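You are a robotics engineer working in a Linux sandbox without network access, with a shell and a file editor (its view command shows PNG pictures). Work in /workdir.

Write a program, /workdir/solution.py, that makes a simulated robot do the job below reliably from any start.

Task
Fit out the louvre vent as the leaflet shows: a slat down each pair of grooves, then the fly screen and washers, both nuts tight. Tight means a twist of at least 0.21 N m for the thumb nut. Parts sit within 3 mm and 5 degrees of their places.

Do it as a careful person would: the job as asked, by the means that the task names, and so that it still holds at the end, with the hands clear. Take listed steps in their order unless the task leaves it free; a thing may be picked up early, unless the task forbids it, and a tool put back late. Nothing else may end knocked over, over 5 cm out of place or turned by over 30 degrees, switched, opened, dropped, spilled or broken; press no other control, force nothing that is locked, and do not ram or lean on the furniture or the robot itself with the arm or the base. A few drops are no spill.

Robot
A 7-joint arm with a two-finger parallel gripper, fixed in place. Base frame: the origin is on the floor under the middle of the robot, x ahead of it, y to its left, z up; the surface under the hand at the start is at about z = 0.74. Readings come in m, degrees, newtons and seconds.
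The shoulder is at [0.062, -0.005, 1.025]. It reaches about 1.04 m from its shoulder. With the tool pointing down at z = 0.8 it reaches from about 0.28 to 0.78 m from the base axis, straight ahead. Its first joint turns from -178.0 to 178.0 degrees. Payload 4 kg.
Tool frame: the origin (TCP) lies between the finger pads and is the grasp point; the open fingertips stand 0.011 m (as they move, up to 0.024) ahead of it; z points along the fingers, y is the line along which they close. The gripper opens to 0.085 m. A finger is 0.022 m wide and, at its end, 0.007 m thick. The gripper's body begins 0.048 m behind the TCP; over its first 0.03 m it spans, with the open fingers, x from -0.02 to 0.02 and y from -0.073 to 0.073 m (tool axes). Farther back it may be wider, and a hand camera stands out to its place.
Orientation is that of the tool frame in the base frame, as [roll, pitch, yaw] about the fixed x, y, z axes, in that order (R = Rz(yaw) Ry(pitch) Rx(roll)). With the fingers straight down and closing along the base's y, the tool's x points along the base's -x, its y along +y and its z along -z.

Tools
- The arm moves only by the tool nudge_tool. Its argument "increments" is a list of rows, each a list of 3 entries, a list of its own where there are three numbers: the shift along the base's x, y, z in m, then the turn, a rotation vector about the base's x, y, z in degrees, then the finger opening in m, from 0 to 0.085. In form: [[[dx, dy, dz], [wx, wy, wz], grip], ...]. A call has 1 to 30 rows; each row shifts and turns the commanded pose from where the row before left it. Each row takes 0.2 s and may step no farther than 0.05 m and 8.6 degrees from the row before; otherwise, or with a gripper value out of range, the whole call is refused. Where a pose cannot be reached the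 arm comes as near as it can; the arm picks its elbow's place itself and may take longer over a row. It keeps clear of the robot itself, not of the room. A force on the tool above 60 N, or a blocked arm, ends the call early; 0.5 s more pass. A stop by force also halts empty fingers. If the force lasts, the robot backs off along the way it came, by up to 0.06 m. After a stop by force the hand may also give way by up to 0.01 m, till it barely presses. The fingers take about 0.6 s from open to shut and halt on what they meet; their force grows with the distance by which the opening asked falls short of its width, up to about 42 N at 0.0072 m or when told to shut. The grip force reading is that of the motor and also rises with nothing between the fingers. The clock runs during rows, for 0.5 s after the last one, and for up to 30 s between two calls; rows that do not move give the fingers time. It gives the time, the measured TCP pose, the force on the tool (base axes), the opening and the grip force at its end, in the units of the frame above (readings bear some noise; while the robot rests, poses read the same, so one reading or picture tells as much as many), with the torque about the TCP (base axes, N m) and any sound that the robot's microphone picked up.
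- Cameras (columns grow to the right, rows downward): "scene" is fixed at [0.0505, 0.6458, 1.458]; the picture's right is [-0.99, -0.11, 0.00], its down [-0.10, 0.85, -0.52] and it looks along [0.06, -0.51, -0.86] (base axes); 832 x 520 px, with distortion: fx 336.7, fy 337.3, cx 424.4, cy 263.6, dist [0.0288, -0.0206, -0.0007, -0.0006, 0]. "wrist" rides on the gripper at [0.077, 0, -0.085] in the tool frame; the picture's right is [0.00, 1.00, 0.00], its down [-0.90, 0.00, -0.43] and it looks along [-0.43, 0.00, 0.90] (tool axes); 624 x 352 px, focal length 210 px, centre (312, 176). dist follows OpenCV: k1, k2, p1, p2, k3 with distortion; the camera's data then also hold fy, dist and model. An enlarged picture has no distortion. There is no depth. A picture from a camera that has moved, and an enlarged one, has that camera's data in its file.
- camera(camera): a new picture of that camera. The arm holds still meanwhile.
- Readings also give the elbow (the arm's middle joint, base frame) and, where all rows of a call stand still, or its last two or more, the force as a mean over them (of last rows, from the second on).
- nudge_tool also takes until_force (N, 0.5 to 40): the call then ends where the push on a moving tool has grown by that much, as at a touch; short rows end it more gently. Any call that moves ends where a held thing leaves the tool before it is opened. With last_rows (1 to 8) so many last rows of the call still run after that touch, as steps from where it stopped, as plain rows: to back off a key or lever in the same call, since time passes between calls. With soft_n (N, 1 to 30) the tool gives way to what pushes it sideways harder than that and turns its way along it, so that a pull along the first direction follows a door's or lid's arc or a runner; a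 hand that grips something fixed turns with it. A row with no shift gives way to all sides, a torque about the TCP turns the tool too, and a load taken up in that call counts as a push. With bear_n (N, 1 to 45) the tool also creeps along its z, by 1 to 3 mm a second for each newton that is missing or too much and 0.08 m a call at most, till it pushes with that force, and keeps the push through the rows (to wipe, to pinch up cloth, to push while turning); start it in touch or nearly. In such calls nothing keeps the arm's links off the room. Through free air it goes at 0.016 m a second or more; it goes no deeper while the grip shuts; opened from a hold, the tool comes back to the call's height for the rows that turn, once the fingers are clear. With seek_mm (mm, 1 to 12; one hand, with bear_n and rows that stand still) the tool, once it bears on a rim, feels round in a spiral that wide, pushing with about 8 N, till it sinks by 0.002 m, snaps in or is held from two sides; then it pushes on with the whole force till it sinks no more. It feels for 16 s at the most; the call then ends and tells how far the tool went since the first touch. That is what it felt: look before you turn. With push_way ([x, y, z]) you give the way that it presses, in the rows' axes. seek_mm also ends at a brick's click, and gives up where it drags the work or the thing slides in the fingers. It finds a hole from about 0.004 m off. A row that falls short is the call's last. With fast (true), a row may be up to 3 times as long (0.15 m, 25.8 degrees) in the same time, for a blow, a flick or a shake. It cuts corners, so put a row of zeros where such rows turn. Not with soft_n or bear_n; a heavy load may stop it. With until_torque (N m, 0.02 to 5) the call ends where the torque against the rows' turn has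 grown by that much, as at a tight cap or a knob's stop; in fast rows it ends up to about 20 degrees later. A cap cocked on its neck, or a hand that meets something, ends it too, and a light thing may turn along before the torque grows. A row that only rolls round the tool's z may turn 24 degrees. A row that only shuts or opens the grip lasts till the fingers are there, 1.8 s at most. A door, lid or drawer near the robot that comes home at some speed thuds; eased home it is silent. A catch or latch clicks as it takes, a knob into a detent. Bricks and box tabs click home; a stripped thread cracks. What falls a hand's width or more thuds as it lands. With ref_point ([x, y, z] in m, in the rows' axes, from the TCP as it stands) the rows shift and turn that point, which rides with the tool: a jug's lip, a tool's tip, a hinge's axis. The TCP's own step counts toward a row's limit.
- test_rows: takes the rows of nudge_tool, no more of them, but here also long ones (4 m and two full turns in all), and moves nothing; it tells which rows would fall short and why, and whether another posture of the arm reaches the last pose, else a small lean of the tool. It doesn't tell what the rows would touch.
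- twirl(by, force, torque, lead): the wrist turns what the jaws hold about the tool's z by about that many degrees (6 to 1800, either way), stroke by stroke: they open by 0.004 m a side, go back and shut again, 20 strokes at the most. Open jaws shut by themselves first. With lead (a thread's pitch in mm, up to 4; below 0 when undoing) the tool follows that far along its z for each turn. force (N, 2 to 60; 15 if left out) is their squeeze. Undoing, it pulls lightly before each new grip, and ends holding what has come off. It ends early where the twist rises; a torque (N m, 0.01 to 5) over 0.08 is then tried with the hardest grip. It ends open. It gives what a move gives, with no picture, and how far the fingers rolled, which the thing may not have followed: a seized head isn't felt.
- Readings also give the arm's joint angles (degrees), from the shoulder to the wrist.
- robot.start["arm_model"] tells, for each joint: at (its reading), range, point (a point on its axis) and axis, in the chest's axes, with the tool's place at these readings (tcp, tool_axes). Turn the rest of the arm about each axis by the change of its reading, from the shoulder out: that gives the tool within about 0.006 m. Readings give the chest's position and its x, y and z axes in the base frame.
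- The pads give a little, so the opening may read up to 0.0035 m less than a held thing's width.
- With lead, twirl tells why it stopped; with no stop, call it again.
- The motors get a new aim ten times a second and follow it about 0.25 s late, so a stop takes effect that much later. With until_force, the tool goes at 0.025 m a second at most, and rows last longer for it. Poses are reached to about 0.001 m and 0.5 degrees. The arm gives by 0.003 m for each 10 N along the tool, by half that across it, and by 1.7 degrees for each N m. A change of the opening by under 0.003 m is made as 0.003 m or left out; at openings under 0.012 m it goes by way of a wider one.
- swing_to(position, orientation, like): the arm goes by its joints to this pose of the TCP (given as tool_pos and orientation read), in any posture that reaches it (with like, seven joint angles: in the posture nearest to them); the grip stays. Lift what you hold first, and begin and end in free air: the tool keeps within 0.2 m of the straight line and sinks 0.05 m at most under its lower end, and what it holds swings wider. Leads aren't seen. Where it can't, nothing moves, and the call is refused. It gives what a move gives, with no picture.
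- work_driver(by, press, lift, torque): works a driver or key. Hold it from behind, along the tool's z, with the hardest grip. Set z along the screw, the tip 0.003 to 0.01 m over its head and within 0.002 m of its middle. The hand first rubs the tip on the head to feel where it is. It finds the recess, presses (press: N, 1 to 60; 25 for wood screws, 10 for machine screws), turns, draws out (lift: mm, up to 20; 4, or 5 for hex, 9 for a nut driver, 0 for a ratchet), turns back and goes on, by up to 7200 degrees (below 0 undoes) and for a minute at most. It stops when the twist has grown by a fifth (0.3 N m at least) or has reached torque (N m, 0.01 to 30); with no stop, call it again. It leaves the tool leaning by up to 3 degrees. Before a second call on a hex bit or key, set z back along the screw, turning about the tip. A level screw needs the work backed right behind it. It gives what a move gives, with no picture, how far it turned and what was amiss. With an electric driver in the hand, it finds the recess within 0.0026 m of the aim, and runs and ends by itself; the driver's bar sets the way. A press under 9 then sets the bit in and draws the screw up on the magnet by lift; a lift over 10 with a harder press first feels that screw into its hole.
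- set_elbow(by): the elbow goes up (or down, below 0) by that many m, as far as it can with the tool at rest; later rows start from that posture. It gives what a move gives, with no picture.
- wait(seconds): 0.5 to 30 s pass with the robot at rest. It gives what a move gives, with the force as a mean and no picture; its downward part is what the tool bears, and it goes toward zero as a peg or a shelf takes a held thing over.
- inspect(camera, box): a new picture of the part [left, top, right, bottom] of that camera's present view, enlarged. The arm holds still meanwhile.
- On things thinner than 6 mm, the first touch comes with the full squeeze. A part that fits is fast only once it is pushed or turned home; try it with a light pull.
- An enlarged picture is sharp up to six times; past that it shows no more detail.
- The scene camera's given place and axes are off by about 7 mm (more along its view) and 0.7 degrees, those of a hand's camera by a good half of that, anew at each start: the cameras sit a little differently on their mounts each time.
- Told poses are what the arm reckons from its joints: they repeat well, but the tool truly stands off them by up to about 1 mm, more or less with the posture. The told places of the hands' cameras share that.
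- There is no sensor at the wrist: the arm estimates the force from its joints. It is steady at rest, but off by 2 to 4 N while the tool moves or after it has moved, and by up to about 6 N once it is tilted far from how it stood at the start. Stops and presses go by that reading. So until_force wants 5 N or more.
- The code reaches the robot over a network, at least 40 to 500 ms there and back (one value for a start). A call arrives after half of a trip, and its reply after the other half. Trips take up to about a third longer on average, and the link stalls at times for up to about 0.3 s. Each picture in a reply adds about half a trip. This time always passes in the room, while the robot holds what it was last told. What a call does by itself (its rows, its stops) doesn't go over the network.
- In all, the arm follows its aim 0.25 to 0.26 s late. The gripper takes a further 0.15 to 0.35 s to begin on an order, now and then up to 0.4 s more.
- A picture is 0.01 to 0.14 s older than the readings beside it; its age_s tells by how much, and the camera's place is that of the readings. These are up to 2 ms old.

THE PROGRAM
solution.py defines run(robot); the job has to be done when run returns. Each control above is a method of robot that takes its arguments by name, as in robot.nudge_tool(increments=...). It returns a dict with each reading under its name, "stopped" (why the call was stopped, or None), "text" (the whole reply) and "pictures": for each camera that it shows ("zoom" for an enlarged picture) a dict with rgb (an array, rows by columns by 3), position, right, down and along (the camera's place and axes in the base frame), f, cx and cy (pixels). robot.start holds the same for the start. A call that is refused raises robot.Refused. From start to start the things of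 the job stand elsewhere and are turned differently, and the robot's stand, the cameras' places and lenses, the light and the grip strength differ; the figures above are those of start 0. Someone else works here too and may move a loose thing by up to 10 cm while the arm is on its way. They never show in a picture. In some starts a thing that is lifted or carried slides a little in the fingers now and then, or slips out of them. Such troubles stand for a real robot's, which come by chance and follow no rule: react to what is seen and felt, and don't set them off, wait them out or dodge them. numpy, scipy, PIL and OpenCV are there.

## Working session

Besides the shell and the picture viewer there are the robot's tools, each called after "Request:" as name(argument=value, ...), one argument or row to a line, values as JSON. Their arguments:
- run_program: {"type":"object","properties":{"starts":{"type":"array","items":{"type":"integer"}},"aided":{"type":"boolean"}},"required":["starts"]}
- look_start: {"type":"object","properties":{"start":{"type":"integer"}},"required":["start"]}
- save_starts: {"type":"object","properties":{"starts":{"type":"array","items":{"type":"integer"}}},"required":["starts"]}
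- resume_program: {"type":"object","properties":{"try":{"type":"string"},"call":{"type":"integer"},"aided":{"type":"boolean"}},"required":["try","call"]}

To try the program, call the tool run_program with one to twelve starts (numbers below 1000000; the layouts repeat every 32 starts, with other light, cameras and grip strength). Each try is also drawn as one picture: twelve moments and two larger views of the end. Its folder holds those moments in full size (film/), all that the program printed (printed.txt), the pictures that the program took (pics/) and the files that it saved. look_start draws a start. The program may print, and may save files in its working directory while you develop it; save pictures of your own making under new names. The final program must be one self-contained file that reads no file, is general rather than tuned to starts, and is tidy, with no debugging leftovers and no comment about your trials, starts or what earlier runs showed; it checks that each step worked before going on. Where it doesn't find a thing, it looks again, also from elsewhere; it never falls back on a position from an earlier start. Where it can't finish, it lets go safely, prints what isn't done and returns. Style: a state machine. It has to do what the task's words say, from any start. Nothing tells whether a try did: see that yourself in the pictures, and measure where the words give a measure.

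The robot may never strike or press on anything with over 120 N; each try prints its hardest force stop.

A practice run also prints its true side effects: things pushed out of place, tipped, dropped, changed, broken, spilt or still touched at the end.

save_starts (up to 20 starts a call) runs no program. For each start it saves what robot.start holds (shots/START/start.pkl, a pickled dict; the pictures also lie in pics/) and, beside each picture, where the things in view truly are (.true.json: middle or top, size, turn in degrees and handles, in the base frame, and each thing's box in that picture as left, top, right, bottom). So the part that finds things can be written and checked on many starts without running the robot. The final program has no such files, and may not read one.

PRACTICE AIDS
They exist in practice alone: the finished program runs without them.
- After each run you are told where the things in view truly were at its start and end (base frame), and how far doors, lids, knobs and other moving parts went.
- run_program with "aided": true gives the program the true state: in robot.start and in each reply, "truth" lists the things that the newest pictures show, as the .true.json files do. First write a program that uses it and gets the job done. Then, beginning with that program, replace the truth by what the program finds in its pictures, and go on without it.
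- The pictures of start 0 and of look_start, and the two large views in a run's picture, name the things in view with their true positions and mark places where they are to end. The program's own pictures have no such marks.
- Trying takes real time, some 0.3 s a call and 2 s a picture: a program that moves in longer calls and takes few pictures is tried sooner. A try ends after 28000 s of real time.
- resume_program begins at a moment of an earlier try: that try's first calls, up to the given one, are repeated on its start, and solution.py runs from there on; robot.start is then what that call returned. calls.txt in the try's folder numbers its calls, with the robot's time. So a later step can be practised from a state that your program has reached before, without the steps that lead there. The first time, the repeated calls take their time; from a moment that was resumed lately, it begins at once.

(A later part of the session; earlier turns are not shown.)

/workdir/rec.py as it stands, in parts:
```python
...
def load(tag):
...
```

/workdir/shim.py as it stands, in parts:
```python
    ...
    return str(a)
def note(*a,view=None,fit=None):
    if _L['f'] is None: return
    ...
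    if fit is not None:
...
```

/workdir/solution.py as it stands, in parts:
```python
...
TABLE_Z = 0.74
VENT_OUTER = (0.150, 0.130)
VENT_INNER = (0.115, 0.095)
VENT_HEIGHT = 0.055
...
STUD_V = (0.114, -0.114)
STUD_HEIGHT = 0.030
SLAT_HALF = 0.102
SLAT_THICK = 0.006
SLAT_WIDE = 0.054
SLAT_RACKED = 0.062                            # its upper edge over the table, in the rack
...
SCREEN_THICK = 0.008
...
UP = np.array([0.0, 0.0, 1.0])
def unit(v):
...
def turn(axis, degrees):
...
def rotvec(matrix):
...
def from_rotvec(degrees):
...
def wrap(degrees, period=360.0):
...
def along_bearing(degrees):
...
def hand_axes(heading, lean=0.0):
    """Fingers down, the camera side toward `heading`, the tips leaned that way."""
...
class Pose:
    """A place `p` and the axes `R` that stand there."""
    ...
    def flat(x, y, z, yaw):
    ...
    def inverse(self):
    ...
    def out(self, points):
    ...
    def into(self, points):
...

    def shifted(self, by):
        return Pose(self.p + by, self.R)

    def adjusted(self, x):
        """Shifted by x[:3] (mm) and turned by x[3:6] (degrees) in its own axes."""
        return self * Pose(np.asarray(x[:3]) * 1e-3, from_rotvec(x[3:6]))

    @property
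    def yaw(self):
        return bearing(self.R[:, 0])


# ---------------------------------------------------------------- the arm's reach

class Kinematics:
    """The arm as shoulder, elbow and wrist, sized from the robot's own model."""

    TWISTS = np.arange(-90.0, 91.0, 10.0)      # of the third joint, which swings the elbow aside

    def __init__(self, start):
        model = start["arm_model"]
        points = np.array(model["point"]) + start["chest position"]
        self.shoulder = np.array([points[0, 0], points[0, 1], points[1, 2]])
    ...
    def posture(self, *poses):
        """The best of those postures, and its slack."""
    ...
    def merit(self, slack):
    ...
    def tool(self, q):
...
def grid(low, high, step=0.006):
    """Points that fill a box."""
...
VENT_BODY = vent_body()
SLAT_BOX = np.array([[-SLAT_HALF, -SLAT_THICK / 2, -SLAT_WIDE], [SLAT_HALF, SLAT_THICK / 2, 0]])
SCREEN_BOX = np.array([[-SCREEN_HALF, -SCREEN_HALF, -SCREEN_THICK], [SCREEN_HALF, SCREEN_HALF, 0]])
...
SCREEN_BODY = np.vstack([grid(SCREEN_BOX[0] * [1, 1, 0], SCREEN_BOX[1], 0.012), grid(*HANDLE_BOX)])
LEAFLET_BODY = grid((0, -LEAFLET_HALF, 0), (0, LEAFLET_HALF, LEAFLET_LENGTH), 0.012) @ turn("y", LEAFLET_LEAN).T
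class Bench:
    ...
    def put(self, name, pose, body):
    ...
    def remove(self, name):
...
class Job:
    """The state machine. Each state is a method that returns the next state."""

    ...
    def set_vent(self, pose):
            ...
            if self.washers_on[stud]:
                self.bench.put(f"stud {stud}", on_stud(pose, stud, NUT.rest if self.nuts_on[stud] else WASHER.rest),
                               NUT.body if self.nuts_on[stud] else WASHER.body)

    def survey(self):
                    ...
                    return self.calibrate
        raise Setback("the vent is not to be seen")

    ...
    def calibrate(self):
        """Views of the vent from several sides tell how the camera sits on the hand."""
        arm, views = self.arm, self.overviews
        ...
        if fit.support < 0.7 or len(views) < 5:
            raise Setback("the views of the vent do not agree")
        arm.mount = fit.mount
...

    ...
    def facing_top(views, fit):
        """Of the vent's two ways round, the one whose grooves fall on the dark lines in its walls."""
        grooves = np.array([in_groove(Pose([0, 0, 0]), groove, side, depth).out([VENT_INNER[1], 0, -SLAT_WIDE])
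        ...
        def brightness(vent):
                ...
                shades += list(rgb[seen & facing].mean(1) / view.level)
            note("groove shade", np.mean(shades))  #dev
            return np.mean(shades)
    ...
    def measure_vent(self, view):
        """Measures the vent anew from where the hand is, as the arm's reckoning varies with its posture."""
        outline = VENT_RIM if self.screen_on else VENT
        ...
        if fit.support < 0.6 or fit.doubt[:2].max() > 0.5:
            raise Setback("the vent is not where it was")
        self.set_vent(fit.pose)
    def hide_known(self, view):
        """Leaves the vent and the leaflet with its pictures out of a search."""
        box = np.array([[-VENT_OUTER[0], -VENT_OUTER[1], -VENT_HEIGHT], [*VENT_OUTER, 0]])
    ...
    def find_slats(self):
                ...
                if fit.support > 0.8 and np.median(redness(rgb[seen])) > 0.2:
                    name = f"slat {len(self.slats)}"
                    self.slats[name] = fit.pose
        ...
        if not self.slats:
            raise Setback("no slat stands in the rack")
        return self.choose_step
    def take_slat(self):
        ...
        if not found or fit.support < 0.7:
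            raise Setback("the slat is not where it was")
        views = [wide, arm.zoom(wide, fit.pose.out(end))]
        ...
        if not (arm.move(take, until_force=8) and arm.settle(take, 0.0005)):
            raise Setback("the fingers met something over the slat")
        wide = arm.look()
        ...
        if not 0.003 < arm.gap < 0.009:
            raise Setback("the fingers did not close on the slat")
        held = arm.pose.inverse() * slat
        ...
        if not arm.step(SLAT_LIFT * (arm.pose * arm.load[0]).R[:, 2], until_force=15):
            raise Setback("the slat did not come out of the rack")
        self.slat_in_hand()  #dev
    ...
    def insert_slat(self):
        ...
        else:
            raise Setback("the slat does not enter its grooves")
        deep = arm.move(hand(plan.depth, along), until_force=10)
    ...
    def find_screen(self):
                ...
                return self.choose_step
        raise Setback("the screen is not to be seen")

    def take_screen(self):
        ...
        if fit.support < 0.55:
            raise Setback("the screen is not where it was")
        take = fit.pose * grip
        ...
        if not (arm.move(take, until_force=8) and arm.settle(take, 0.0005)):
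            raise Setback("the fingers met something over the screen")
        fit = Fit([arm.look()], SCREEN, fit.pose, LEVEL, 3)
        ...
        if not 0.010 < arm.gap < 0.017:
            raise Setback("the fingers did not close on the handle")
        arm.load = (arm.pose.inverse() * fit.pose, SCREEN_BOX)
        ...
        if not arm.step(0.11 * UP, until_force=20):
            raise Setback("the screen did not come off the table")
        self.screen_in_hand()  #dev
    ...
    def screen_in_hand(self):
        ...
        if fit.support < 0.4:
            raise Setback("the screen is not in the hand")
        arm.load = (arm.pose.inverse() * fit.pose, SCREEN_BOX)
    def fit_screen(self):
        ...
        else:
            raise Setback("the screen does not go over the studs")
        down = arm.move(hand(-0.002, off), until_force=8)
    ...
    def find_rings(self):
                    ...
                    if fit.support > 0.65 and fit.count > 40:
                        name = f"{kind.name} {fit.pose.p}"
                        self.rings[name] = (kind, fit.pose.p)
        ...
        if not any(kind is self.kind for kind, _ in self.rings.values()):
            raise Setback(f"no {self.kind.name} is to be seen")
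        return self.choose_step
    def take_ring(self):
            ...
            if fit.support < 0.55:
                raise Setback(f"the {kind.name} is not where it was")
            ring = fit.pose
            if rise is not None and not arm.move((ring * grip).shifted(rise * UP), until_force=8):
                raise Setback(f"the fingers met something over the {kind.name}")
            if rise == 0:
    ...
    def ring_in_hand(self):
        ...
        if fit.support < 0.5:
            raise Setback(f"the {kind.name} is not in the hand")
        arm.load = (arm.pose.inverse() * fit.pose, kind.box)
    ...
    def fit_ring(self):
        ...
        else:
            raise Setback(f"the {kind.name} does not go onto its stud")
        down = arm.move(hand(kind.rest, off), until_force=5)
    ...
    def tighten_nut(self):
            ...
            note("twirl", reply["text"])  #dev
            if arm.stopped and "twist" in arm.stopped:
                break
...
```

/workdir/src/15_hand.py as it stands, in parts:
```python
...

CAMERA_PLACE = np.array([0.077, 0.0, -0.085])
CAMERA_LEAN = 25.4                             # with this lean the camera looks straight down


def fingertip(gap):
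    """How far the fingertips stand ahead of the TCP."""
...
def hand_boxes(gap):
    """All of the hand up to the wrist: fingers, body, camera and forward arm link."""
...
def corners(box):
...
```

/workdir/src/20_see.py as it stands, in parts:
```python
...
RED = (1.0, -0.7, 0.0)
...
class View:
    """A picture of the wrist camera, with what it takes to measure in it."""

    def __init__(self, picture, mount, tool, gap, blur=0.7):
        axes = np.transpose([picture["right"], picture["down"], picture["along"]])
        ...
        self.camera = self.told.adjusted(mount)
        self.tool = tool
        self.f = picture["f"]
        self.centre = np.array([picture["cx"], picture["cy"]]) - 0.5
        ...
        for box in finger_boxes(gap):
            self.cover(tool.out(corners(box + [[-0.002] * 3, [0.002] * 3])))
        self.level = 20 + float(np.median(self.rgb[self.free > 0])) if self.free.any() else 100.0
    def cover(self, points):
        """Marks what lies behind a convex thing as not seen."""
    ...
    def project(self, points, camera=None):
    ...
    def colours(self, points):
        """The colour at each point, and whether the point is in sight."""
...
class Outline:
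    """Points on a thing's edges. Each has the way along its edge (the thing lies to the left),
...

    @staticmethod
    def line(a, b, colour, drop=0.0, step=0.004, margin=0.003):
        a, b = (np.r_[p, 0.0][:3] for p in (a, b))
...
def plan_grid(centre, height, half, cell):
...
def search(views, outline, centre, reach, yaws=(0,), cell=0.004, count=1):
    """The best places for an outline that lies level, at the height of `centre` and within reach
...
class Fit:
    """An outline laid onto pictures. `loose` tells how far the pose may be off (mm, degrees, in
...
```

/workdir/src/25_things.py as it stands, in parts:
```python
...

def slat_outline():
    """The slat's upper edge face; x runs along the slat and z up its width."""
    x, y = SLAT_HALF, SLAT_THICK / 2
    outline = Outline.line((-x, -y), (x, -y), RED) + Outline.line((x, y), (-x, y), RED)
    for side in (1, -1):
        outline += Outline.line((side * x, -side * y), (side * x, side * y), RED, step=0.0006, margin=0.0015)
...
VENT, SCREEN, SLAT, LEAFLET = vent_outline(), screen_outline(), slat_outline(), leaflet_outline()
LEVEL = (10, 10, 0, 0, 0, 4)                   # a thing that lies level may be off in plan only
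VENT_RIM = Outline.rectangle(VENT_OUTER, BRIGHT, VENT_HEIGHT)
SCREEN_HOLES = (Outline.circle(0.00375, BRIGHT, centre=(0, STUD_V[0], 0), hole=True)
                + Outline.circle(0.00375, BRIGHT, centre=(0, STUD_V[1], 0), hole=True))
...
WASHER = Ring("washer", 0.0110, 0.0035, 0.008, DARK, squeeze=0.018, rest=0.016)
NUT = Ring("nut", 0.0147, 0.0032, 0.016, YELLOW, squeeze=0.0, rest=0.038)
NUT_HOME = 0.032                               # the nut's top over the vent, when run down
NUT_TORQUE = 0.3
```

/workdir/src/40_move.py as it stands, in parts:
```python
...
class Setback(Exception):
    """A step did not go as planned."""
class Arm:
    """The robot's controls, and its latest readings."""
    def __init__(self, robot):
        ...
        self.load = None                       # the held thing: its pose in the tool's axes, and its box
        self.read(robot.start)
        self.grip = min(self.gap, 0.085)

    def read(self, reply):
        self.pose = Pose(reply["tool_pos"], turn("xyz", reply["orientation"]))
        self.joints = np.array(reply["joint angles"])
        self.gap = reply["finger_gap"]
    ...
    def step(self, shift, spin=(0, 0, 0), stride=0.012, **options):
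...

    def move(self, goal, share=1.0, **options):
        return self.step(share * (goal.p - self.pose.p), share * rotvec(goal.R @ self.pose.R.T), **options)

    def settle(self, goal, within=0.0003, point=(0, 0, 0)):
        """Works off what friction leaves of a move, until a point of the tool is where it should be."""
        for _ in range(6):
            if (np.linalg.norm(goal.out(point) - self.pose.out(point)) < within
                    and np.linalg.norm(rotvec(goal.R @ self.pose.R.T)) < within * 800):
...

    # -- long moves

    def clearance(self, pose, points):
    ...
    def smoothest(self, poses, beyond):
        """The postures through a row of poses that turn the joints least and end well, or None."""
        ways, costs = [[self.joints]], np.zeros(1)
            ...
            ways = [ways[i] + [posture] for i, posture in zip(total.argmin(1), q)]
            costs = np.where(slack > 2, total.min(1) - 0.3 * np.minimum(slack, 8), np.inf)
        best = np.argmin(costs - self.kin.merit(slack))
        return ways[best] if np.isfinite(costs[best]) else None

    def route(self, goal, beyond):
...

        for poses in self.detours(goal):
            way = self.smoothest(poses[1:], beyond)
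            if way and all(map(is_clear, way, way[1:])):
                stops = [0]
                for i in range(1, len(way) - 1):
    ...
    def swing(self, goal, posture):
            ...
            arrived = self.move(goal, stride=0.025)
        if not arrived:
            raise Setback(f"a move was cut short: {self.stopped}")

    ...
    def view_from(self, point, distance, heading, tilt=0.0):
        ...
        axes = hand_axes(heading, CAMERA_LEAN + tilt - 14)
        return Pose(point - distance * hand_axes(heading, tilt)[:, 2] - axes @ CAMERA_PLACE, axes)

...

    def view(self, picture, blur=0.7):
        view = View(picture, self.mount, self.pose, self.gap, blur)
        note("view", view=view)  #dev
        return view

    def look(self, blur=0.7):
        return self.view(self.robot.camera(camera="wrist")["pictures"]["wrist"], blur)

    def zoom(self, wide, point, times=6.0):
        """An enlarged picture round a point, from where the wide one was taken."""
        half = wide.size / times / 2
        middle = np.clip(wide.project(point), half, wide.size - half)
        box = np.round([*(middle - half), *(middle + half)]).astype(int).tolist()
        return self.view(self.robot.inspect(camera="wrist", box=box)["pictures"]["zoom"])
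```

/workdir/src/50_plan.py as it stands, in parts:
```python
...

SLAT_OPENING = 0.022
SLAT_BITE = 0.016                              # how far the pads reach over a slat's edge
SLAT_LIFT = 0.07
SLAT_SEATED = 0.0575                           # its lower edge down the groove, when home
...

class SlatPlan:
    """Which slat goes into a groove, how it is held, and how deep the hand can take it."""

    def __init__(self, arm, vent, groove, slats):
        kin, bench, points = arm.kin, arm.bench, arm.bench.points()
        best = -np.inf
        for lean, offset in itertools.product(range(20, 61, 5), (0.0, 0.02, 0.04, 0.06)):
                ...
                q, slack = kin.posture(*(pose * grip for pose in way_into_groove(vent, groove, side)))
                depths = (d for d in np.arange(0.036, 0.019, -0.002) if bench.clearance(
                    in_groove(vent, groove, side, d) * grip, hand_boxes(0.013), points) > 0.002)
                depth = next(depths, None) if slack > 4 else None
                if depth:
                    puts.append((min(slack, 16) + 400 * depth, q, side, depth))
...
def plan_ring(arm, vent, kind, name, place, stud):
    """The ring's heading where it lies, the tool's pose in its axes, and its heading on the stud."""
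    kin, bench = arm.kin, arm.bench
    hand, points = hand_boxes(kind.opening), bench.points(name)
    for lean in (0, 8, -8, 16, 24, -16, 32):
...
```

View /workdir/v1.png

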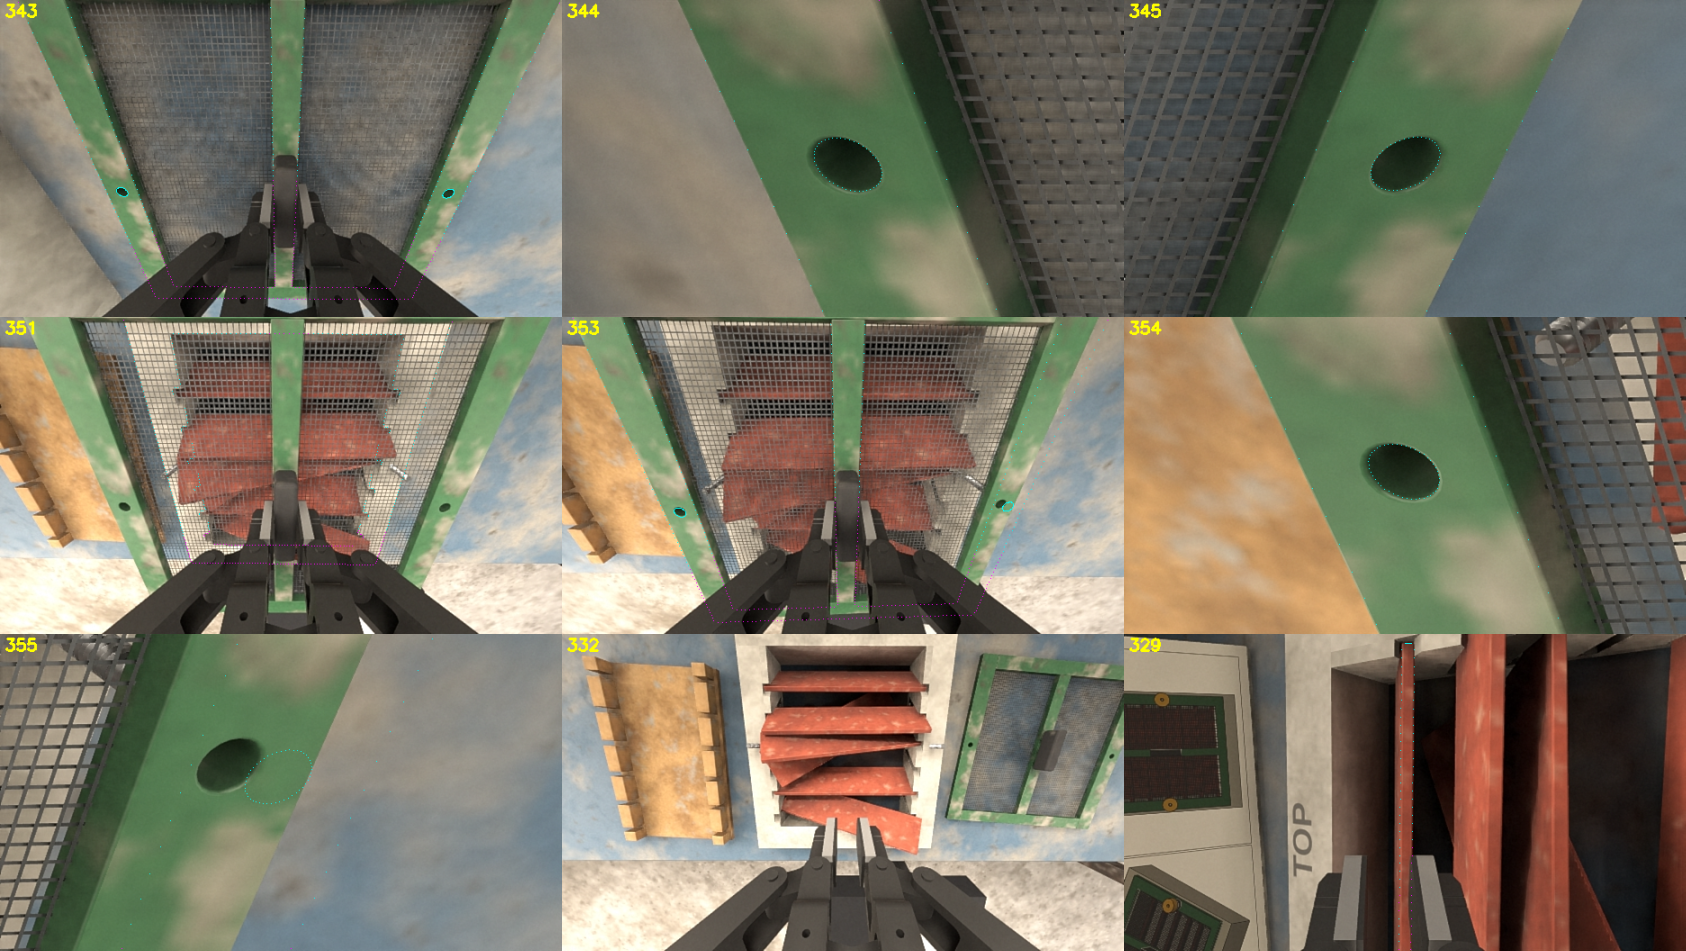

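```bash
cd /workdir && python - <<'E'
s=open('src/15_hand.py').read()
s=s.replace('''CAMERA_PLACE = np.array([0.077, 0.0, -0.085])
CAMERA_LEAN = 25.4                             # with this lean the camera looks straight down
''','''CAMERA_LEAN = 25.5                             # with this lean the camera looks straight down
CAMERA = Pose([0.0768, 0.0, -0.0847], turn("y", -CAMERA_LEAN) @ turn("z", 90))
''')
open('src/15_hand.py','w').write(s)

s=open('src/20_see.py').read()
s=s.replace('''    def __init__(self, picture, mount, tool, gap, blur=0.7):''','''    def __init__(self, picture, mount, gap, blur=0.7):''')
s=s.replace("        self.tool = tool\n","        self.tool = self.told * CAMERA.inverse()\n").replace("self.cover(tool.out(","self.cover(self.tool.out(")
s=s.replace('''    @staticmethod
    def line(''','''    def shifted(self, by):
        return Outline(self.points + by, self.ways, self.colour, self.drop)

    @staticmethod
    def line(''')
s+='''

def best_fit(views, outline, poses, loose, reach):
    """The fit that finds most edges, of those begun at several poses."""
    return max((Fit(views, outline, pose, loose, reach) for pose in poses), key=lambda fit: fit.count)
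'''
open('src/20_see.py','w').write(s)

s=open('src/25_things.py').read()
s=s.replace('''def slat_outline():
    """The slat's upper edge face; x runs along the slat and z up its width."""
    x, y = SLAT_HALF, SLAT_THICK / 2
    outline = Outline.line((-x, -y), (x, -y), RED) + Outline.line((x, y), (-x, y), RED)
''','''def slat_outline(step=0.004):
    """The slat's upper edge face; x runs along the slat and z up its width."""
    x, y = SLAT_HALF, SLAT_THICK / 2
    outline = Outline.line((-x, -y), (x, -y), RED, step=step) + Outline.line((x, y), (-x, y), RED, step=step)
''')
s=s.replace("LEVEL = (10,","SLAT_FINE = slat_outline(0.0005)               # for enlarged pictures, where its thickness tells its distance\nLEVEL = (10,")
open('src/25_things.py','w').write(s)

s=open('src/40_move.py').read()
s=s.replace('''        self.read(robot.start)
        self.grip = min(self.gap, 0.085)
''','''        self.offsets = [np.zeros(6)]           # of the tool's readings from the places told with the pictures
        self.read(robot.start)
        self.grip = min(self.gap, 0.085)
        self.wide = self.view(robot.start["pictures"]["wrist"])
''')
s=s.replace('''        self.pose = Pose(reply["tool_pos"], turn("xyz", reply["orientation"]))
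''','''        self.reading = Pose(reply["tool_pos"], turn("xyz", reply["orientation"]))
        offset = np.median(self.offsets, 0)
        self.pose = Pose(self.reading.p + offset[:3], from_rotvec(offset[3:]) @ self.reading.R)
''')
s=s.replace('''    def move(self, goal, share=1.0, **options):
        return self.step(share * (goal.p - self.pose.p), share * rotvec(goal.R @ self.pose.R.T), **options)
''','''    def move(self, goal, share=1.0, **options):
        shift, spin = goal.p - self.pose.p, rotvec(goal.R @ self.pose.R.T)
        return self.step(share * shift, share * spin, **options) and self.is_at(goal)

    def is_at(self, goal):
        return np.linalg.norm(goal.p - self.pose.p) < 0.005 and np.linalg.norm(rotvec(goal.R @ self.pose.R.T)) < 3
''')
a=s.index("        for poses in self.detours(goal):\n            way = self.smoothest"); b=s.index("                stops = [0]")
s=s[:a]+'''        ways = [(*self.smoothest(poses[1:], beyond), poses) for poses in self.detours(goal)]
        for cost, way, poses in sorted(ways, key=lambda way: way[0]):
            if np.isfinite(cost) and all(map(is_clear, way, way[1:])):
'''+s[b:]
s=s.replace('''        """The postures through a row of poses that turn the joints least and end well, or None."""''','''        """The postures through a row of poses that turn the joints least and end well, with their cost."""''')
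s=s.replace('''            costs = np.where(slack > 2, total.min(1) - 0.3 * np.minimum(slack, 8), np.inf)
        best = np.argmin(costs - self.kin.merit(slack))
        return ways[best] if np.isfinite(costs[best]) else None
''','''            costs = np.where(slack > 2, total.min(1) + 0.3 * np.maximum(8 - slack, 0), np.inf)
        costs -= self.kin.merit(slack)
        return costs.min(), ways[costs.argmin()]
''')
s=s.replace('''        if not arrived:
            raise Setback(f"a move was cut short: {self.stopped}")''','''        if not (arrived and self.is_at(goal)):
            raise Setback("a move was cut short")''')
s=s.replace("axes @ CAMERA_PLACE","axes @ CAMERA.p")
a=s.index("    def view(self, picture")
s=s[:a]+'''    def view(self, picture, blur=0.7):
        """Takes in a picture. All places are reckoned as the pictures tell them, the tool's too."""
        view = View(picture, self.mount, self.gap, blur)
        self.pose = view.tool
        self.offsets.append(np.r_[self.pose.p - self.reading.p, rotvec(self.pose.R @ self.reading.R.T)])
        note("view", view=view)  #dev
        return view

    def look(self, blur=0.7):
        return self.view(self.robot.camera(camera="wrist")["pictures"]["wrist"], blur)

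    def zoom(self, point, times=6.0):
        """An enlarged picture round a point."""
        half = self.wide.size / times / 2
        middle = np.clip(self.wide.project(point, (self.pose * CAMERA).adjusted(self.mount)), half, self.wide.size - half)
        box = np.round([*(middle - half), *(middle + half)]).astype(int).tolist()
        return self.view(self.robot.inspect(camera="wrist", box=box)["pictures"]["zoom"])
'''
s=s.replace('''    # -- long moves
''','''    @property
    def held(self):
        """Where the held thing is."""
        return self.pose * self.load[0]

    def hold(self, pose, box=None):
        """Notes where the held thing is found to be."""
        self.load = (self.pose.inverse() * pose, self.load[1] if box is None else box)

    def carrying(self, pose):
        """The tool's pose that puts the held thing at a pose."""
        return pose * self.load[0].inverse()

    # -- long moves
''')
open('src/40_move.py','w').write(s)

s=open('src/50_plan.py').read()
s=s.replace('''class SlatPlan:
    """Which slat goes into a groove, how it is held, and how deep the hand can take it."""
''','''def release_depth(bench, vent, groove, side, grip):
    """How deep the hand can take a slat, or 0 if that is not deep enough."""
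    points = bench.points()
    return next((depth for depth in np.arange(0.036, 0.019, -0.002) if bench.clearance(
        in_groove(vent, groove, side, depth) * grip, hand_boxes(SLAT_RELEASE), points) > 0.002), 0)


class SlatPlan:
    """Which slat goes into a groove, and how it is held."""
''')
s=s.replace('''                depths = (d for d in np.arange(0.036, 0.019, -0.002) if bench.clearance(
                    in_groove(vent, groove, side, d) * grip, hand_boxes(0.013), points) > 0.002)
                depth = next(depths, None) if slack > 4 else None
''','''                depth = slack > 4 and release_depth(bench, vent, groove, side, grip)
''')
s=s.replace("kin, bench, points = arm.kin, arm.bench, arm.bench.points()\n        best","kin, bench = arm.kin, arm.bench\n        best")
s=s.replace("SLAT_OPENING = 0.022\n","SLAT_OPENING = 0.022\nSLAT_RELEASE = 0.013\n")
open('src/50_plan.py','w').write(s)
E
cat > src/60_job.py <<'E'
# ---------------------------------------------------------------- the job

LOOK_GAP = 0.02
SEARCH_PATTERN = np.array([[0, 0]] + [along_bearing(a)[:2] for a in (0, 180, 60, 240, 120, 300)])
SCREEN_BARS = [np.array([[x0, y0, -SCREEN_THICK], [x1, y1, 0.0]]) for x0, y0, x1, y1 in [
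    (-0.127, -0.127, 0.127, -0.101), (-0.127, 0.101, 0.127, 0.127), (-0.127, -0.010, 0.127, 0.010),
    (-0.127, -0.127, -0.105, 0.127), (0.105, -0.127, 0.127, 0.127)]]


def redness(rgb):
    return np.log(rgb + 8) @ [1.0, -2.0, 1.0]


def slid(pose):
    """Where a held thing may be, if it has slid down in the fingers."""
    return [pose * Pose(-drop * UP) for drop in (0, 0.003, 0.006, 0.009)]


class Job:
    """The state machine. Each state is a method that returns the next state."""

    def __init__(self, robot):
        self.arm = Arm(robot)
        self.bench = self.arm.bench
        self.vent = self.leaflet = self.screen = None
        self.slats = {}                        # those that stand in the rack
        self.rings = {}                        # washers and nuts that lie about: name -> (kind, place)
        self.grooves_filled = [False] * len(GROOVE_U)
        self.screen_on = False
        self.washers_on, self.nuts_on, self.nuts_tight = [False] * 2, [False] * 2, [False] * 2

    # -- finding the vent

    def set_vent(self, pose):
        self.vent = pose
        self.bench.put("vent", pose, VENT_BODY)
        if self.screen_on:
            self.bench.put("screen", pose.shifted(SCREEN_THICK * UP), SCREEN_BODY)
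        for stud in (0, 1):
            if self.washers_on[stud]:
                kind = NUT if self.nuts_on[stud] else WASHER
                self.bench.put(f"stud {stud}", on_stud(pose, stud, kind.rest), kind.body)

    def survey(self):
        arm = self.arm
        arm.grip = LOOK_GAP
        arm.step(UP * max(0.0, TABLE_Z + 0.38 - arm.pose.p[2]), stride=0.03)
        self.overviews = []
        for azimuth in (10, -35, 55, -80, 100):
            spot = np.r_[arm.kin.shoulder[:2], TABLE_Z + VENT_HEIGHT] + 0.42 * along_bearing(azimuth)
            view = arm.look_at(spot, 0.42, azimuth + 90)
            self.overviews.append(view)
            for _, pose in search([view], VENT, spot, 0.4, range(-90, 90, 2), count=3):
                fit = Fit([view], VENT_RIM, pose, (10, 10, 10, 0, 0, 4), 10)
                if fit.support > 0.6 and fit.count > 100 and abs(fit.pose.p[2] - spot[2]) < 0.03:
                    self.set_vent(Pose.flat(*fit.pose.p, azimuth + wrap(fit.pose.yaw - azimuth, 180)))
                    return self.calibrate
        raise Setback("the vent is not to be seen")

    def find_leaflet(self, views):
        behind = self.vent.out([0.25, 0, -VENT_HEIGHT])
        found = search(views, LEAFLET, behind, 0.2, self.vent.yaw + np.arange(-30, 31, 2), count=3)
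        fit = found and best_fit(views, LEAFLET, [pose for _, pose in found], LEVEL, 8)
        if fit and fit.support > 0.4:
            self.leaflet = fit.pose
            self.bench.put("leaflet", fit.pose, LEAFLET_BODY)

    def calibrate(self):
        """Views of the vent from several sides tell how the camera sits on the hand."""
        arm, views = self.arm, self.overviews
        views.append(arm.look_at(self.vent.out([0.08, 0, 0]), 0.42, self.vent.yaw))
        self.find_leaflet(views[-1:])
        outward = arm.kin.azimuth(self.vent.p)
        for heading, tilt, aside in [(-80, 30, 0), (-80, 5, 0), (-45, -15, 0), (-30, 0, -0.16), (0, -20, 0),
                                     (0, 25, 0), (30, 0, 0.16), (45, -15, 0), (80, 10, 0)]:
            pose = arm.view_from(self.vent.out([0, aside, 0]), 0.28, outward + heading, tilt)
            if arm.can_stand(pose):
                arm.travel(pose)
                views.append(arm.look())
        fit = Fit(views, VENT_RIM, self.vent, (10, 10, 10, 0, 0, 4), 14, arm.mount)
        fit = Fit(views, VENT, self.facing_top(views, fit), (10, 10, 10, 0, 0, 4), 3, fit.mount)
        note("mount", fit.mount, "vent", fit.pose.p, fit.pose.yaw, len(views))  #dev
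        if fit.support < 0.7 or len(views) < 5:
            raise Setback("the views of the vent do not agree")
        arm.mount = fit.mount
        for view in views:
            view.camera = view.told.adjusted(arm.mount)
        self.bench.table = fit.pose.p[2] - VENT_HEIGHT
        self.set_vent(fit.pose)
        self.find_leaflet(views)
        return self.choose_step

    @staticmethod
    def facing_top(views, fit):
        """Of the vent's two ways round, the one whose grooves fall on the dark lines in its walls."""
        grooves = np.array([in_groove(Pose([0, 0, 0]), groove, side, depth).out([VENT_INNER[1], 0, -SLAT_WIDE])
                            for groove in range(len(GROOVE_U)) for side in (1, -1) for depth in (0.02, 0.03, 0.04)])

        def brightness(vent):
            shades = []
            for view in views:
                view.camera = view.told.adjusted(fit.mount)
                rgb, seen = view.colours(vent.out(grooves))
                facing = (vent.into(view.camera.p)[1] - grooves[:, 1]) * -np.sign(grooves[:, 1]) > 0.08
                shades += list(rgb[seen & facing].mean(1) / view.level)
            note("groove shade", np.mean(shades))  #dev
            return np.mean(shades)

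        return min((fit.pose * Pose.flat(0, 0, 0, yaw) for yaw in (0, 180)), key=brightness)

    def measure_vent(self, view):
        """Measures the vent anew from where the hand is, as the arm's reckoning varies with its posture."""
        outline = VENT_RIM if self.screen_on else VENT
        if self.screen_on:
            view.cover(self.vent.shifted(SCREEN_THICK * UP).out(corners(SCREEN_BOX * [0.97, 0.97, 1])))
        fit = Fit([view], outline, self.vent, (3, 3, 0.5, 0, 0, 1), 4)
        if fit.support < 0.6 or fit.doubt[:2].max() > 0.5:
            raise Setback("the vent is not where it was")
        self.set_vent(fit.pose)

    def look_past_load(self):
        view = self.arm.look()
        view.cover(self.arm.held.out(corners(self.arm.load[1] + [[-0.002] * 3, [0.002] * 3])))
        return view

    def hide_known(self, view):
        """Leaves the vent and the leaflet with its pictures out of a search."""
        box = np.array([[-VENT_OUTER[0], -VENT_OUTER[1], -VENT_HEIGHT], [*VENT_OUTER, 0]])
        view.cover(self.vent.out(corners(box)))
        if self.leaflet:
            points = self.bench.bodies["leaflet"]
            view.cover(points[view.depth(points) > 0.02])
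        return view

    def choose_step(self):
        if not all(self.grooves_filled):
            return self.take_slat if self.slats else self.find_slats
        if not self.screen_on:
            return self.take_screen if self.screen else self.find_screen
        if not all(self.washers_on + self.nuts_on):
            self.kind = NUT if all(self.washers_on) else WASHER
            if self.nuts_on == self.nuts_tight:
                return self.take_ring if any(kind is self.kind for kind, _ in self.rings.values()) else self.find_rings
        return self.finish if all(self.nuts_tight) else self.tighten_nut

    # -- slats

    def find_slats(self):
        arm, height = self.arm, self.bench.table + SLAT_RACKED
        plane = plan_grid(self.vent.p, height - 0.015, 0.6, 0.005)
        red = np.zeros(plane.shape[:2], np.float32)
        for view in self.overviews:
            rgb, seen = self.hide_known(view).colours(plane)
            red += seen * (redness(rgb) > 0.3)
        near = cv2.GaussianBlur(red, (0, 0), 16)
        middle = plane.reshape(-1, 3)[near.argmax()] + 0.015 * UP
        view = self.hide_known(arm.look_at(middle, 0.34, self.vent.yaw - 90))
        for _, pose in search([view], SLAT, middle, 0.18, np.arange(-90, 90, 1.5), 0.002, count=40):
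            if all(abs(slat.into(pose.p)[1]) > 0.02 for slat in self.slats.values()):
                fit = Fit([view], SLAT, pose, LEVEL, 2)
                rgb, seen = view.colours(fit.pose.out(grid((-0.09, 0, 0), (0.09, 0, 0))))
                if fit.support > 0.8 and np.median(redness(rgb[seen])) > 0.15:
                    name = f"slat {len(self.slats)}"
                    self.slats[name] = fit.pose
                    self.bench.put(name, fit.pose, grid(*SLAT_BOX))
        note("slats", len(self.slats), [s.p for s in self.slats.values()])  #dev
        if not self.slats:
            raise Setback("no slat stands in the rack")
        return self.choose_step

    def take_slat(self):
        arm = self.arm
        plan = self.plan = SlatPlan(arm, self.vent, self.grooves_filled.index(False), self.slats)
        note("plan", plan.groove, plan.name, plan.side, plan.depth, plan.dev)  #dev
        over = (plan.slat * plan.take).shifted(0.05 * UP)
        ahead = SLAT_HALF - plan.take.out(CAMERA.p)[0] - 0.17 * max(0.0, plan.grip.R[0, 2] - 0.55)
        places = [over.shifted(share * ahead * plan.slat.R[:, 0]) for share in (1, 0.6, 0.3, 0)]
        arm.travel(next(pose for pose in places if pose is places[-1] or arm.kin.posture(pose, over)[1] > 6), over)
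        arm.jaws(SLAT_OPENING)
        wide = arm.look()
        found = search([wide], SLAT, plan.slat.p, 0.03, plan.slat.yaw + np.arange(-3, 3.1, 0.5), 0.0015)
        fit = found and Fit([wide], SLAT, found[0][1], LEVEL, 2.5)
        if not fit or fit.support < 0.7:
            raise Setback("the slat is not where it was")
        views = [wide, arm.zoom(fit.pose.out(SLAT_END))]
        slat = Fit(views, SLAT, fit.pose, LEVEL, 2).pose
        take = slat * plan.take
        arm.move(take.shifted(0.03 * UP), stride=0.02)
        if not (arm.move(take, until_force=8) and arm.settle(take, 0.0005)):
            raise Setback("the fingers met something over the slat")
        last = [arm.look(), arm.zoom(slat.out(SLAT_END))]
        if Fit(last, SLAT, slat, (1, 1, 0, 0, 0, 0.5), 2).support < 0.7:
            raise Setback("the slat is not where it was")
        slat = Fit(views + last, SLAT, slat, (2, 2, 0.7, 0, 0, 1), 1.5).pose
        arm.jaws(0.0)
        if not 0.003 < arm.gap < 0.009:
            raise Setback("the fingers did not close on the slat")
        held = arm.pose.inverse() * slat
        along = unit(held.R[:, 0] * [1, 0, 1])
        arm.load = (Pose(held.p * [1, 0, 1], np.c_[along, [0, -1, 0], np.cross(along, [0, -1, 0])]), SLAT_BOX)
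        self.bench.remove(plan.name)
        del self.slats[plan.name]
        self.slat_seems = Pose([0, 0, 0])
        self.slat_seems = arm.held.inverse() * self.seeming_slat(arm.held)
        self.slat_seems.p[1] = 0
        if not arm.step(SLAT_LIFT * arm.held.R[:, 2], until_force=15):
            raise Setback("the slat did not come out of the rack")
        return self.insert_slat

    def seeming_slat(self, slat):
        """The held slat as it seems from its end and from its thickness there and by the fingers."""
        arm = self.arm
        pads = np.array([self.plan.grip.out([0, 0, 0.018])[0], 0, -0.008])
        views = [arm.zoom(slat.out(SLAT_END)), arm.zoom(slat.out([pads[0] + 0.03, 0, 0]))]
        starts = [pose * Pose(pads) for pose in slid(slat * self.slat_seems)[::2]]
        fit = best_fit(views, SLAT_FINE.shifted(-pads), starts, (0.7, 1, 6, 0, 3, 0.5), 4)
        if fit.support < 0.6:
            raise Setback("the slat is not in the hand")
        return fit.pose * Pose(-pads)

    def slat_in_hand(self):
        arm = self.arm
        slat = self.seeming_slat(arm.held) * self.slat_seems.inverse()
        change = arm.held.inverse() * slat
        note("slat moved", change.p * 1e3, rotvec(change.R), "low", change.out([0, 0, -SLAT_WIDE]) * 1e3)  #dev
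        if np.linalg.norm(change.p) > 0.002 or abs(rotvec(change.R)[1]) > 1.2:
            arm.hold(slat)
        self.end_seen = self.slat_end()

    def slat_end(self):
        """How far along the held slat its end shows: it shows farther out when it rises."""
        arm = self.arm
        fit = Fit([arm.zoom(arm.held.out(SLAT_END))], SLAT, arm.held, (5, 1, 0, 0, 0, 0), 6)
        return arm.held.into(fit.pose.p)[0]

    def insert_slat(self):
        arm, plan = self.arm, self.plan

        def hand(depth):
            return arm.carrying(in_groove(self.vent, plan.groove, plan.side, depth, along))

        arm.travel(*map(arm.carrying, way_into_groove(self.vent, plan.groove, plan.side)))
        along = 0.0
        for _ in range(7):
            self.slat_in_hand()
            arm.move(hand(-0.012), until_force=10)
            self.measure_vent(self.look_past_load())
            arm.move(hand(-0.005))
            arm.settle(hand(-0.005), point=arm.load[0].out([0, 0, -SLAT_WIDE]))
            deepest = release_depth(self.bench, self.vent, plan.groove, plan.side, arm.load[0].inverse())
            for depth, force in ((0.007, 8), (max(deepest, 0.02), 12)):
                arm.move(hand(depth), until_force=force)
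                reached = in_groove(self.vent, plan.groove, plan.side, 0).into(arm.held.p)
                rise = self.slat_end() - self.end_seen
                note("enter", along * 1e3, depth, "at", reached * 1e3, "rise", rise * 1e3, arm.force)  #dev
                if abs(rise) > 0.0008 or -reached[2] < 0.6 * depth:
                    break
            else:
                arm.jaws(SLAT_RELEASE)
                away = hand(-0.012)
                arm.load = None
                arm.move(away)
                arm.step(0.02 * UP)
                return self.inspect_slats
            arm.move(hand(-0.02))
            if abs(rise) > 0.0008:             # the end that lands on the vent's face tips up
                along -= 0.001 * np.sign(rise)
        raise Setback("the slat does not enter its grooves")

    def inspect_slats(self):
        arm = self.arm
        wide = arm.look_at(self.vent.p, 0.3, arm.pose.yaw)
        self.measure_vent(wide)
        view = arm.zoom(self.vent.p, 2)
        for groove in range(len(GROOVE_U)):
            seated = in_groove(self.vent, groove, 1, SLAT_SEATED)
            fit = Fit([view], SLAT, seated, (0.5, 0.3, 4, 0, 1.5, 0), 2.5)
            rgb, seen = view.colours(fit.pose.out(grid((-0.09, 0, 0), (0.09, 0, 0))))
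            note("groove", groove, fit.support, seated.into(fit.pose.out([SLAT_END, -SLAT_END]))[:, 2] * 1e3, np.percentile(redness(rgb[seen]), [10, 50]))  #dev
        self.grooves_filled[self.plan.groove] = True
        return self.choose_step

    # -- the screen

    def find_screen(self):
        arm = self.arm
        middle = self.vent.out([0, 0, SCREEN_THICK - VENT_HEIGHT])
        view = self.hide_known(arm.look_at(self.vent.out([0, -0.2, 0]), 0.45))
        for _, pose in search([view], SCREEN, middle, 0.65, range(-90, 90, 2), count=2):
            fit = Fit([view], SCREEN, pose, LEVEL, 6)
            if fit.support > 0.55:
                self.screen = fit.pose
                self.bench.put("screen", fit.pose, SCREEN_BODY)
                return self.choose_step
        raise Setback("the screen is not to be seen")

    def take_screen(self):
        arm = self.arm
        ways = []
        for flip, lean in itertools.product((0, 180), (0, 10, 20)):
            screen = self.screen * Pose.flat(0, 0, 0, flip)
            axes = hand_axes(0, lean)
            grip = Pose([0, 0, 0.002 + 0.011 * abs(axes[2, 0]) - fingertip(0) * axes[2, 2]], axes)
            slack = arm.kin.posture((screen * grip).shifted(0.11 * UP), screen * grip)[1]
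            ways.append((min(slack, 25) - 0.5 * lean - 0.02 * abs(wrap(screen.yaw - self.vent.yaw)), screen, grip))
        _, screen, grip = max(ways, key=lambda way: way[0])
        arm.travel((screen * grip).shifted(0.07 * UP), screen * grip)
        arm.jaws(0.04)
        fit = Fit([arm.look()], SCREEN + SCREEN_HOLES, screen, LEVEL, 6)
        if fit.support < 0.55:
            raise Setback("the screen is not where it was")
        take = fit.pose * grip
        arm.move(take.shifted(0.03 * UP))
        if not (arm.move(take, until_force=8) and arm.settle(take, 0.0005)):
            raise Setback("the fingers met something over the screen")
        fit = Fit([arm.look()], SCREEN + SCREEN_HOLES, fit.pose, LEVEL, 3)
        if fit.support < 0.55:
            raise Setback("the screen is not where it was")
        arm.jaws(0.0)
        if not 0.010 < arm.gap < 0.017:
            raise Setback("the fingers did not close on the handle")
        arm.hold(fit.pose, SCREEN_BOX)
        self.bench.remove("screen")
        self.screen = None
        if not arm.step(0.11 * UP, stride=0.015):
            raise Setback("the screen did not come off the table")
        return self.fit_screen

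    def screen_in_hand(self):
        arm, outline = self.arm, SCREEN + SCREEN_HOLES
        wide = arm.look()
        fit = best_fit([wide], outline, slid(arm.held), (2, 0.7, 3, 0.5, 3, 0.5), 4)
        views = [wide] + [arm.zoom(fit.pose.out([0, v, 0])) for v in STUD_V]
        fit = Fit(views, outline, fit.pose, (2, 1, 2, 1, 2, 1), 1.5)
        if fit.support < 0.7:
            raise Setback("the screen is not in the hand")
        note("screen moved", (arm.held.inverse() * fit.pose).p * 1e3, rotvec((arm.held.inverse() * fit.pose).R))  #dev
        arm.hold(fit.pose)

    def fit_screen(self):
        arm = self.arm
        flip = 0

        def hand(height, off=(0, 0)):
            return arm.carrying(self.vent * Pose.flat(*off, height + SCREEN_THICK, flip))

        arm.travel(hand(STUD_HEIGHT + 0.04), hand(0))
        self.screen_in_hand()
        view = arm.look(blur=1.6)
        for bar in SCREEN_BARS:
            view.cover(arm.held.out(corners(bar)))
        self.measure_vent(view)
        for off in SEARCH_PATTERN * 0.002:
            arm.move(hand(STUD_HEIGHT + 0.005, off))
            arm.settle(hand(STUD_HEIGHT + 0.005, off))
            entered = arm.move(hand(STUD_HEIGHT - 0.008, off), until_force=7)
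            note("enter", off, entered, (self.vent.inverse() * arm.held).p * 1e3, arm.force)  #dev
            if entered:
                break
            arm.move(hand(STUD_HEIGHT + 0.012, off))
            self.screen_in_hand()
        else:
            raise Setback("the screen does not go over the studs")
        down = arm.move(hand(-0.002, off), until_force=8)
        note("down", down, (self.vent.inverse() * arm.held).p * 1e3, arm.force)  #dev
        arm.jaws(0.03)
        arm.load = None
        arm.step(0.06 * UP)
        self.screen_on = True
        self.set_vent(self.vent)
        Fit([arm.look()], SCREEN, self.vent.shifted(SCREEN_THICK * UP), (2, 2, 4, 2, 2, 1), 4)  #dev
        return self.choose_step

    # -- washers and nuts

    def find_rings(self):
        arm = self.arm
        missing = self.washers_on.count(False) + self.nuts_on.count(False)
        for u, v in [(0.17, -0.08), (0.15, -0.33), (-0.02, -0.3), (0.17, 0.15), (0.3, -0.35), (0, 0.3), (-0.1, -0.5)]:
            if len(self.rings) >= missing:
                break
            spot = self.vent.out([u, v, -VENT_HEIGHT])
            wide = self.hide_known(arm.look_at(spot, 0.36))
            for kind in (NUT, WASHER):
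                for score, pose in search([wide], kind.disc, spot + kind.height * UP, 0.25, cell=0.002, count=4):
                    if score < 0.5 or any(np.linalg.norm(pose.p - place) < 0.02 for _, place in self.rings.values()):
                        continue
                    fit = Fit([arm.zoom(pose.p)], kind.outline, pose, (5, 5, 0, 0, 0, 0), 6)
                    note("ring", kind.name, score, fit.support, fit.pose.p)  #dev
                    if fit.support > 0.65 and fit.count > 40:
                        name = f"{kind.name} {fit.pose.p}"
                        self.rings[name] = (kind, fit.pose.p)
                        self.bench.put(name, fit.pose, kind.body)
        if not any(kind is self.kind for kind, _ in self.rings.values()):
            raise Setback(f"no {self.kind.name} is to be seen")
        return self.choose_step

    def take_ring(self):
        arm, kind = self.arm, self.kind
        self.stud = (self.nuts_on if kind is NUT else self.washers_on).index(False)
        name, place = next((name, place) for name, (other, place) in self.rings.items() if other is kind)
        heading, grip, self.heading = plan_ring(arm, self.vent, kind, name, place, self.stud)
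        note("plan", kind.name, heading, grip.p, self.heading)  #dev
        ring = Pose.flat(*place, heading)
        arm.travel((ring * grip).shifted(0.07 * UP), ring * grip)
        arm.jaws(kind.opening)
        for rise, reach in ((0.02, 6), (0, 3), (None, 3)):
            fit = Fit([arm.zoom(ring.p, 5)], kind.outline, ring, (4, 4, 0, 0, 0, 0), reach)
            if fit.support < 0.55:
                raise Setback(f"the {kind.name} is not where it was")
            ring = fit.pose
            if rise is not None and not arm.move((ring * grip).shifted(rise * UP), until_force=8):
                raise Setback(f"the fingers met something over the {kind.name}")
            if rise == 0:
                arm.settle(ring * grip, 0.0005)
        arm.jaws(kind.squeeze)
        note("gripped", arm.gap)  #dev
        arm.hold(ring, kind.box)
        self.bench.remove(name)
        del self.rings[name]
        self.ring_in_hand()
        arm.step(0.07 * UP)
        return self.fit_ring

    def ring_in_hand(self):
        arm, kind = self.arm, self.kind
        fit = best_fit([arm.zoom(arm.held.p, 5)], kind.outline, slid(arm.held)[:3], (1, 1, 2, 0, 4, 0), 2)
        if fit.support < 0.5:
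            raise Setback(f"the {kind.name} is not in the hand")
        note("ring moved", (arm.held.inverse() * fit.pose).p * 1e3, rotvec((arm.held.inverse() * fit.pose).R), fit.support)  #dev
        arm.hold(fit.pose)

    def fit_ring(self):
        arm, kind, stud = self.arm, self.kind, self.stud
        tip = STUD_HEIGHT + kind.height

        def hand(height, off=(0, 0)):
            return arm.carrying(on_stud(self.vent, stud, height, self.heading) * Pose([*off, 0]))

        arm.travel(hand(tip + 0.03), hand(kind.rest))
        self.ring_in_hand()
        self.measure_vent(self.look_past_load())
        arm.zoom(on_stud(self.vent, stud, 0.022).p)  #dev
        for off in SEARCH_PATTERN * 0.0014:
            arm.move(hand(tip + 0.003, off))
            arm.settle(hand(tip + 0.003, off), point=arm.load[0].p)
            entered = arm.move(hand(tip - 0.005, off), until_force=5)
            note("enter", off, entered, (on_stud(self.vent, stud, tip, self.heading).inverse() * arm.held).p * 1e3, arm.force)  #dev
            if entered:
                break
            arm.move(hand(tip + 0.008, off))
            self.ring_in_hand()
        else:
            raise Setback(f"the {kind.name} does not go onto its stud")
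        down = arm.move(hand(kind.rest, off), until_force=5)
        note("down", down, (on_stud(self.vent, stud, kind.rest, self.heading).inverse() * arm.held).p * 1e3, arm.force)  #dev
        arm.jaws(kind.opening)
        arm.load = None
        arm.step(0.04 * UP)
        (self.nuts_on if kind is NUT else self.washers_on)[stud] = True
        self.set_vent(self.vent)
        place = on_stud(self.vent, stud, kind.rest, self.heading)
        Fit([arm.zoom(place.p)], kind.outline, place, (0.5, 0.5, 4, 0, 2, 0), 4)  #dev
        return self.choose_step

    def tighten_nut(self):
        arm = self.arm
        stud = next(i for i in (0, 1) if self.nuts_on[i] and not self.nuts_tight[i])
        grip = ring_grip(NUT, 0)
        take = on_stud(self.vent, stud, NUT.rest, self.vent.yaw - 90 * np.sign(STUD_V[stud])) * grip
        arm.travel(take.shifted(0.04 * UP), take)
        arm.jaws(NUT.opening)
        arm.move(take, until_force=8)
        arm.settle(take)
        for _ in range(6):
            reply = arm.robot.twirl(by=1800, lead=1.0, torque=NUT_TORQUE)
            arm.read(reply)
            note("twirl", reply["text"][-260:].replace("\n", " "), take.into(arm.pose.p) * 1e3)  #dev
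            if arm.stopped and "twist" in arm.stopped:
                break
        self.nuts_tight[stud] = True
        arm.jaws(NUT.opening)
        arm.step(0.04 * UP)
        place = on_stud(self.vent, stud, NUT_HOME, arm.pose.yaw)
        Fit([arm.zoom(place.p)], NUT.outline, place, (0.5, 0.5, 4, 0, 2, 0), 4)  #dev
        return self.choose_step

    def finish(self):
        self.arm.look_at(self.vent.p, 0.3, self.vent.yaw)
        print("done")


def run(robot):
    job = Job(robot)
    state = job.survey
    try:
        while state:
            note("STATE", state.__name__)  #dev
            state = state()
    except Setback as trouble:
        print("stopped:", trouble)
        note("SETBACK", str(trouble))  #dev
        job.arm.look()  #dev
        job.arm.step(0.1 * UP)  #dev
        job.arm.look()  #dev
        robot.camera(camera="scene")  #dev
E
sed -i 's/^SLAT_LIFT = 0.07/SLAT_LIFT = 0.07\nSLAT_END = np.array([SLAT_HALF - 0.008, 0, 0])/' src/50_plan.py; sed -i 's/^def note(\*a,view=None,fit=None):/def note(*a,view=None,fit=None):/' shim.py; python build.py dev && python -m pyflakes solution.py 2>&1 | head
```

```text
1378 lines
python3.13: No module named pyflakes
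```

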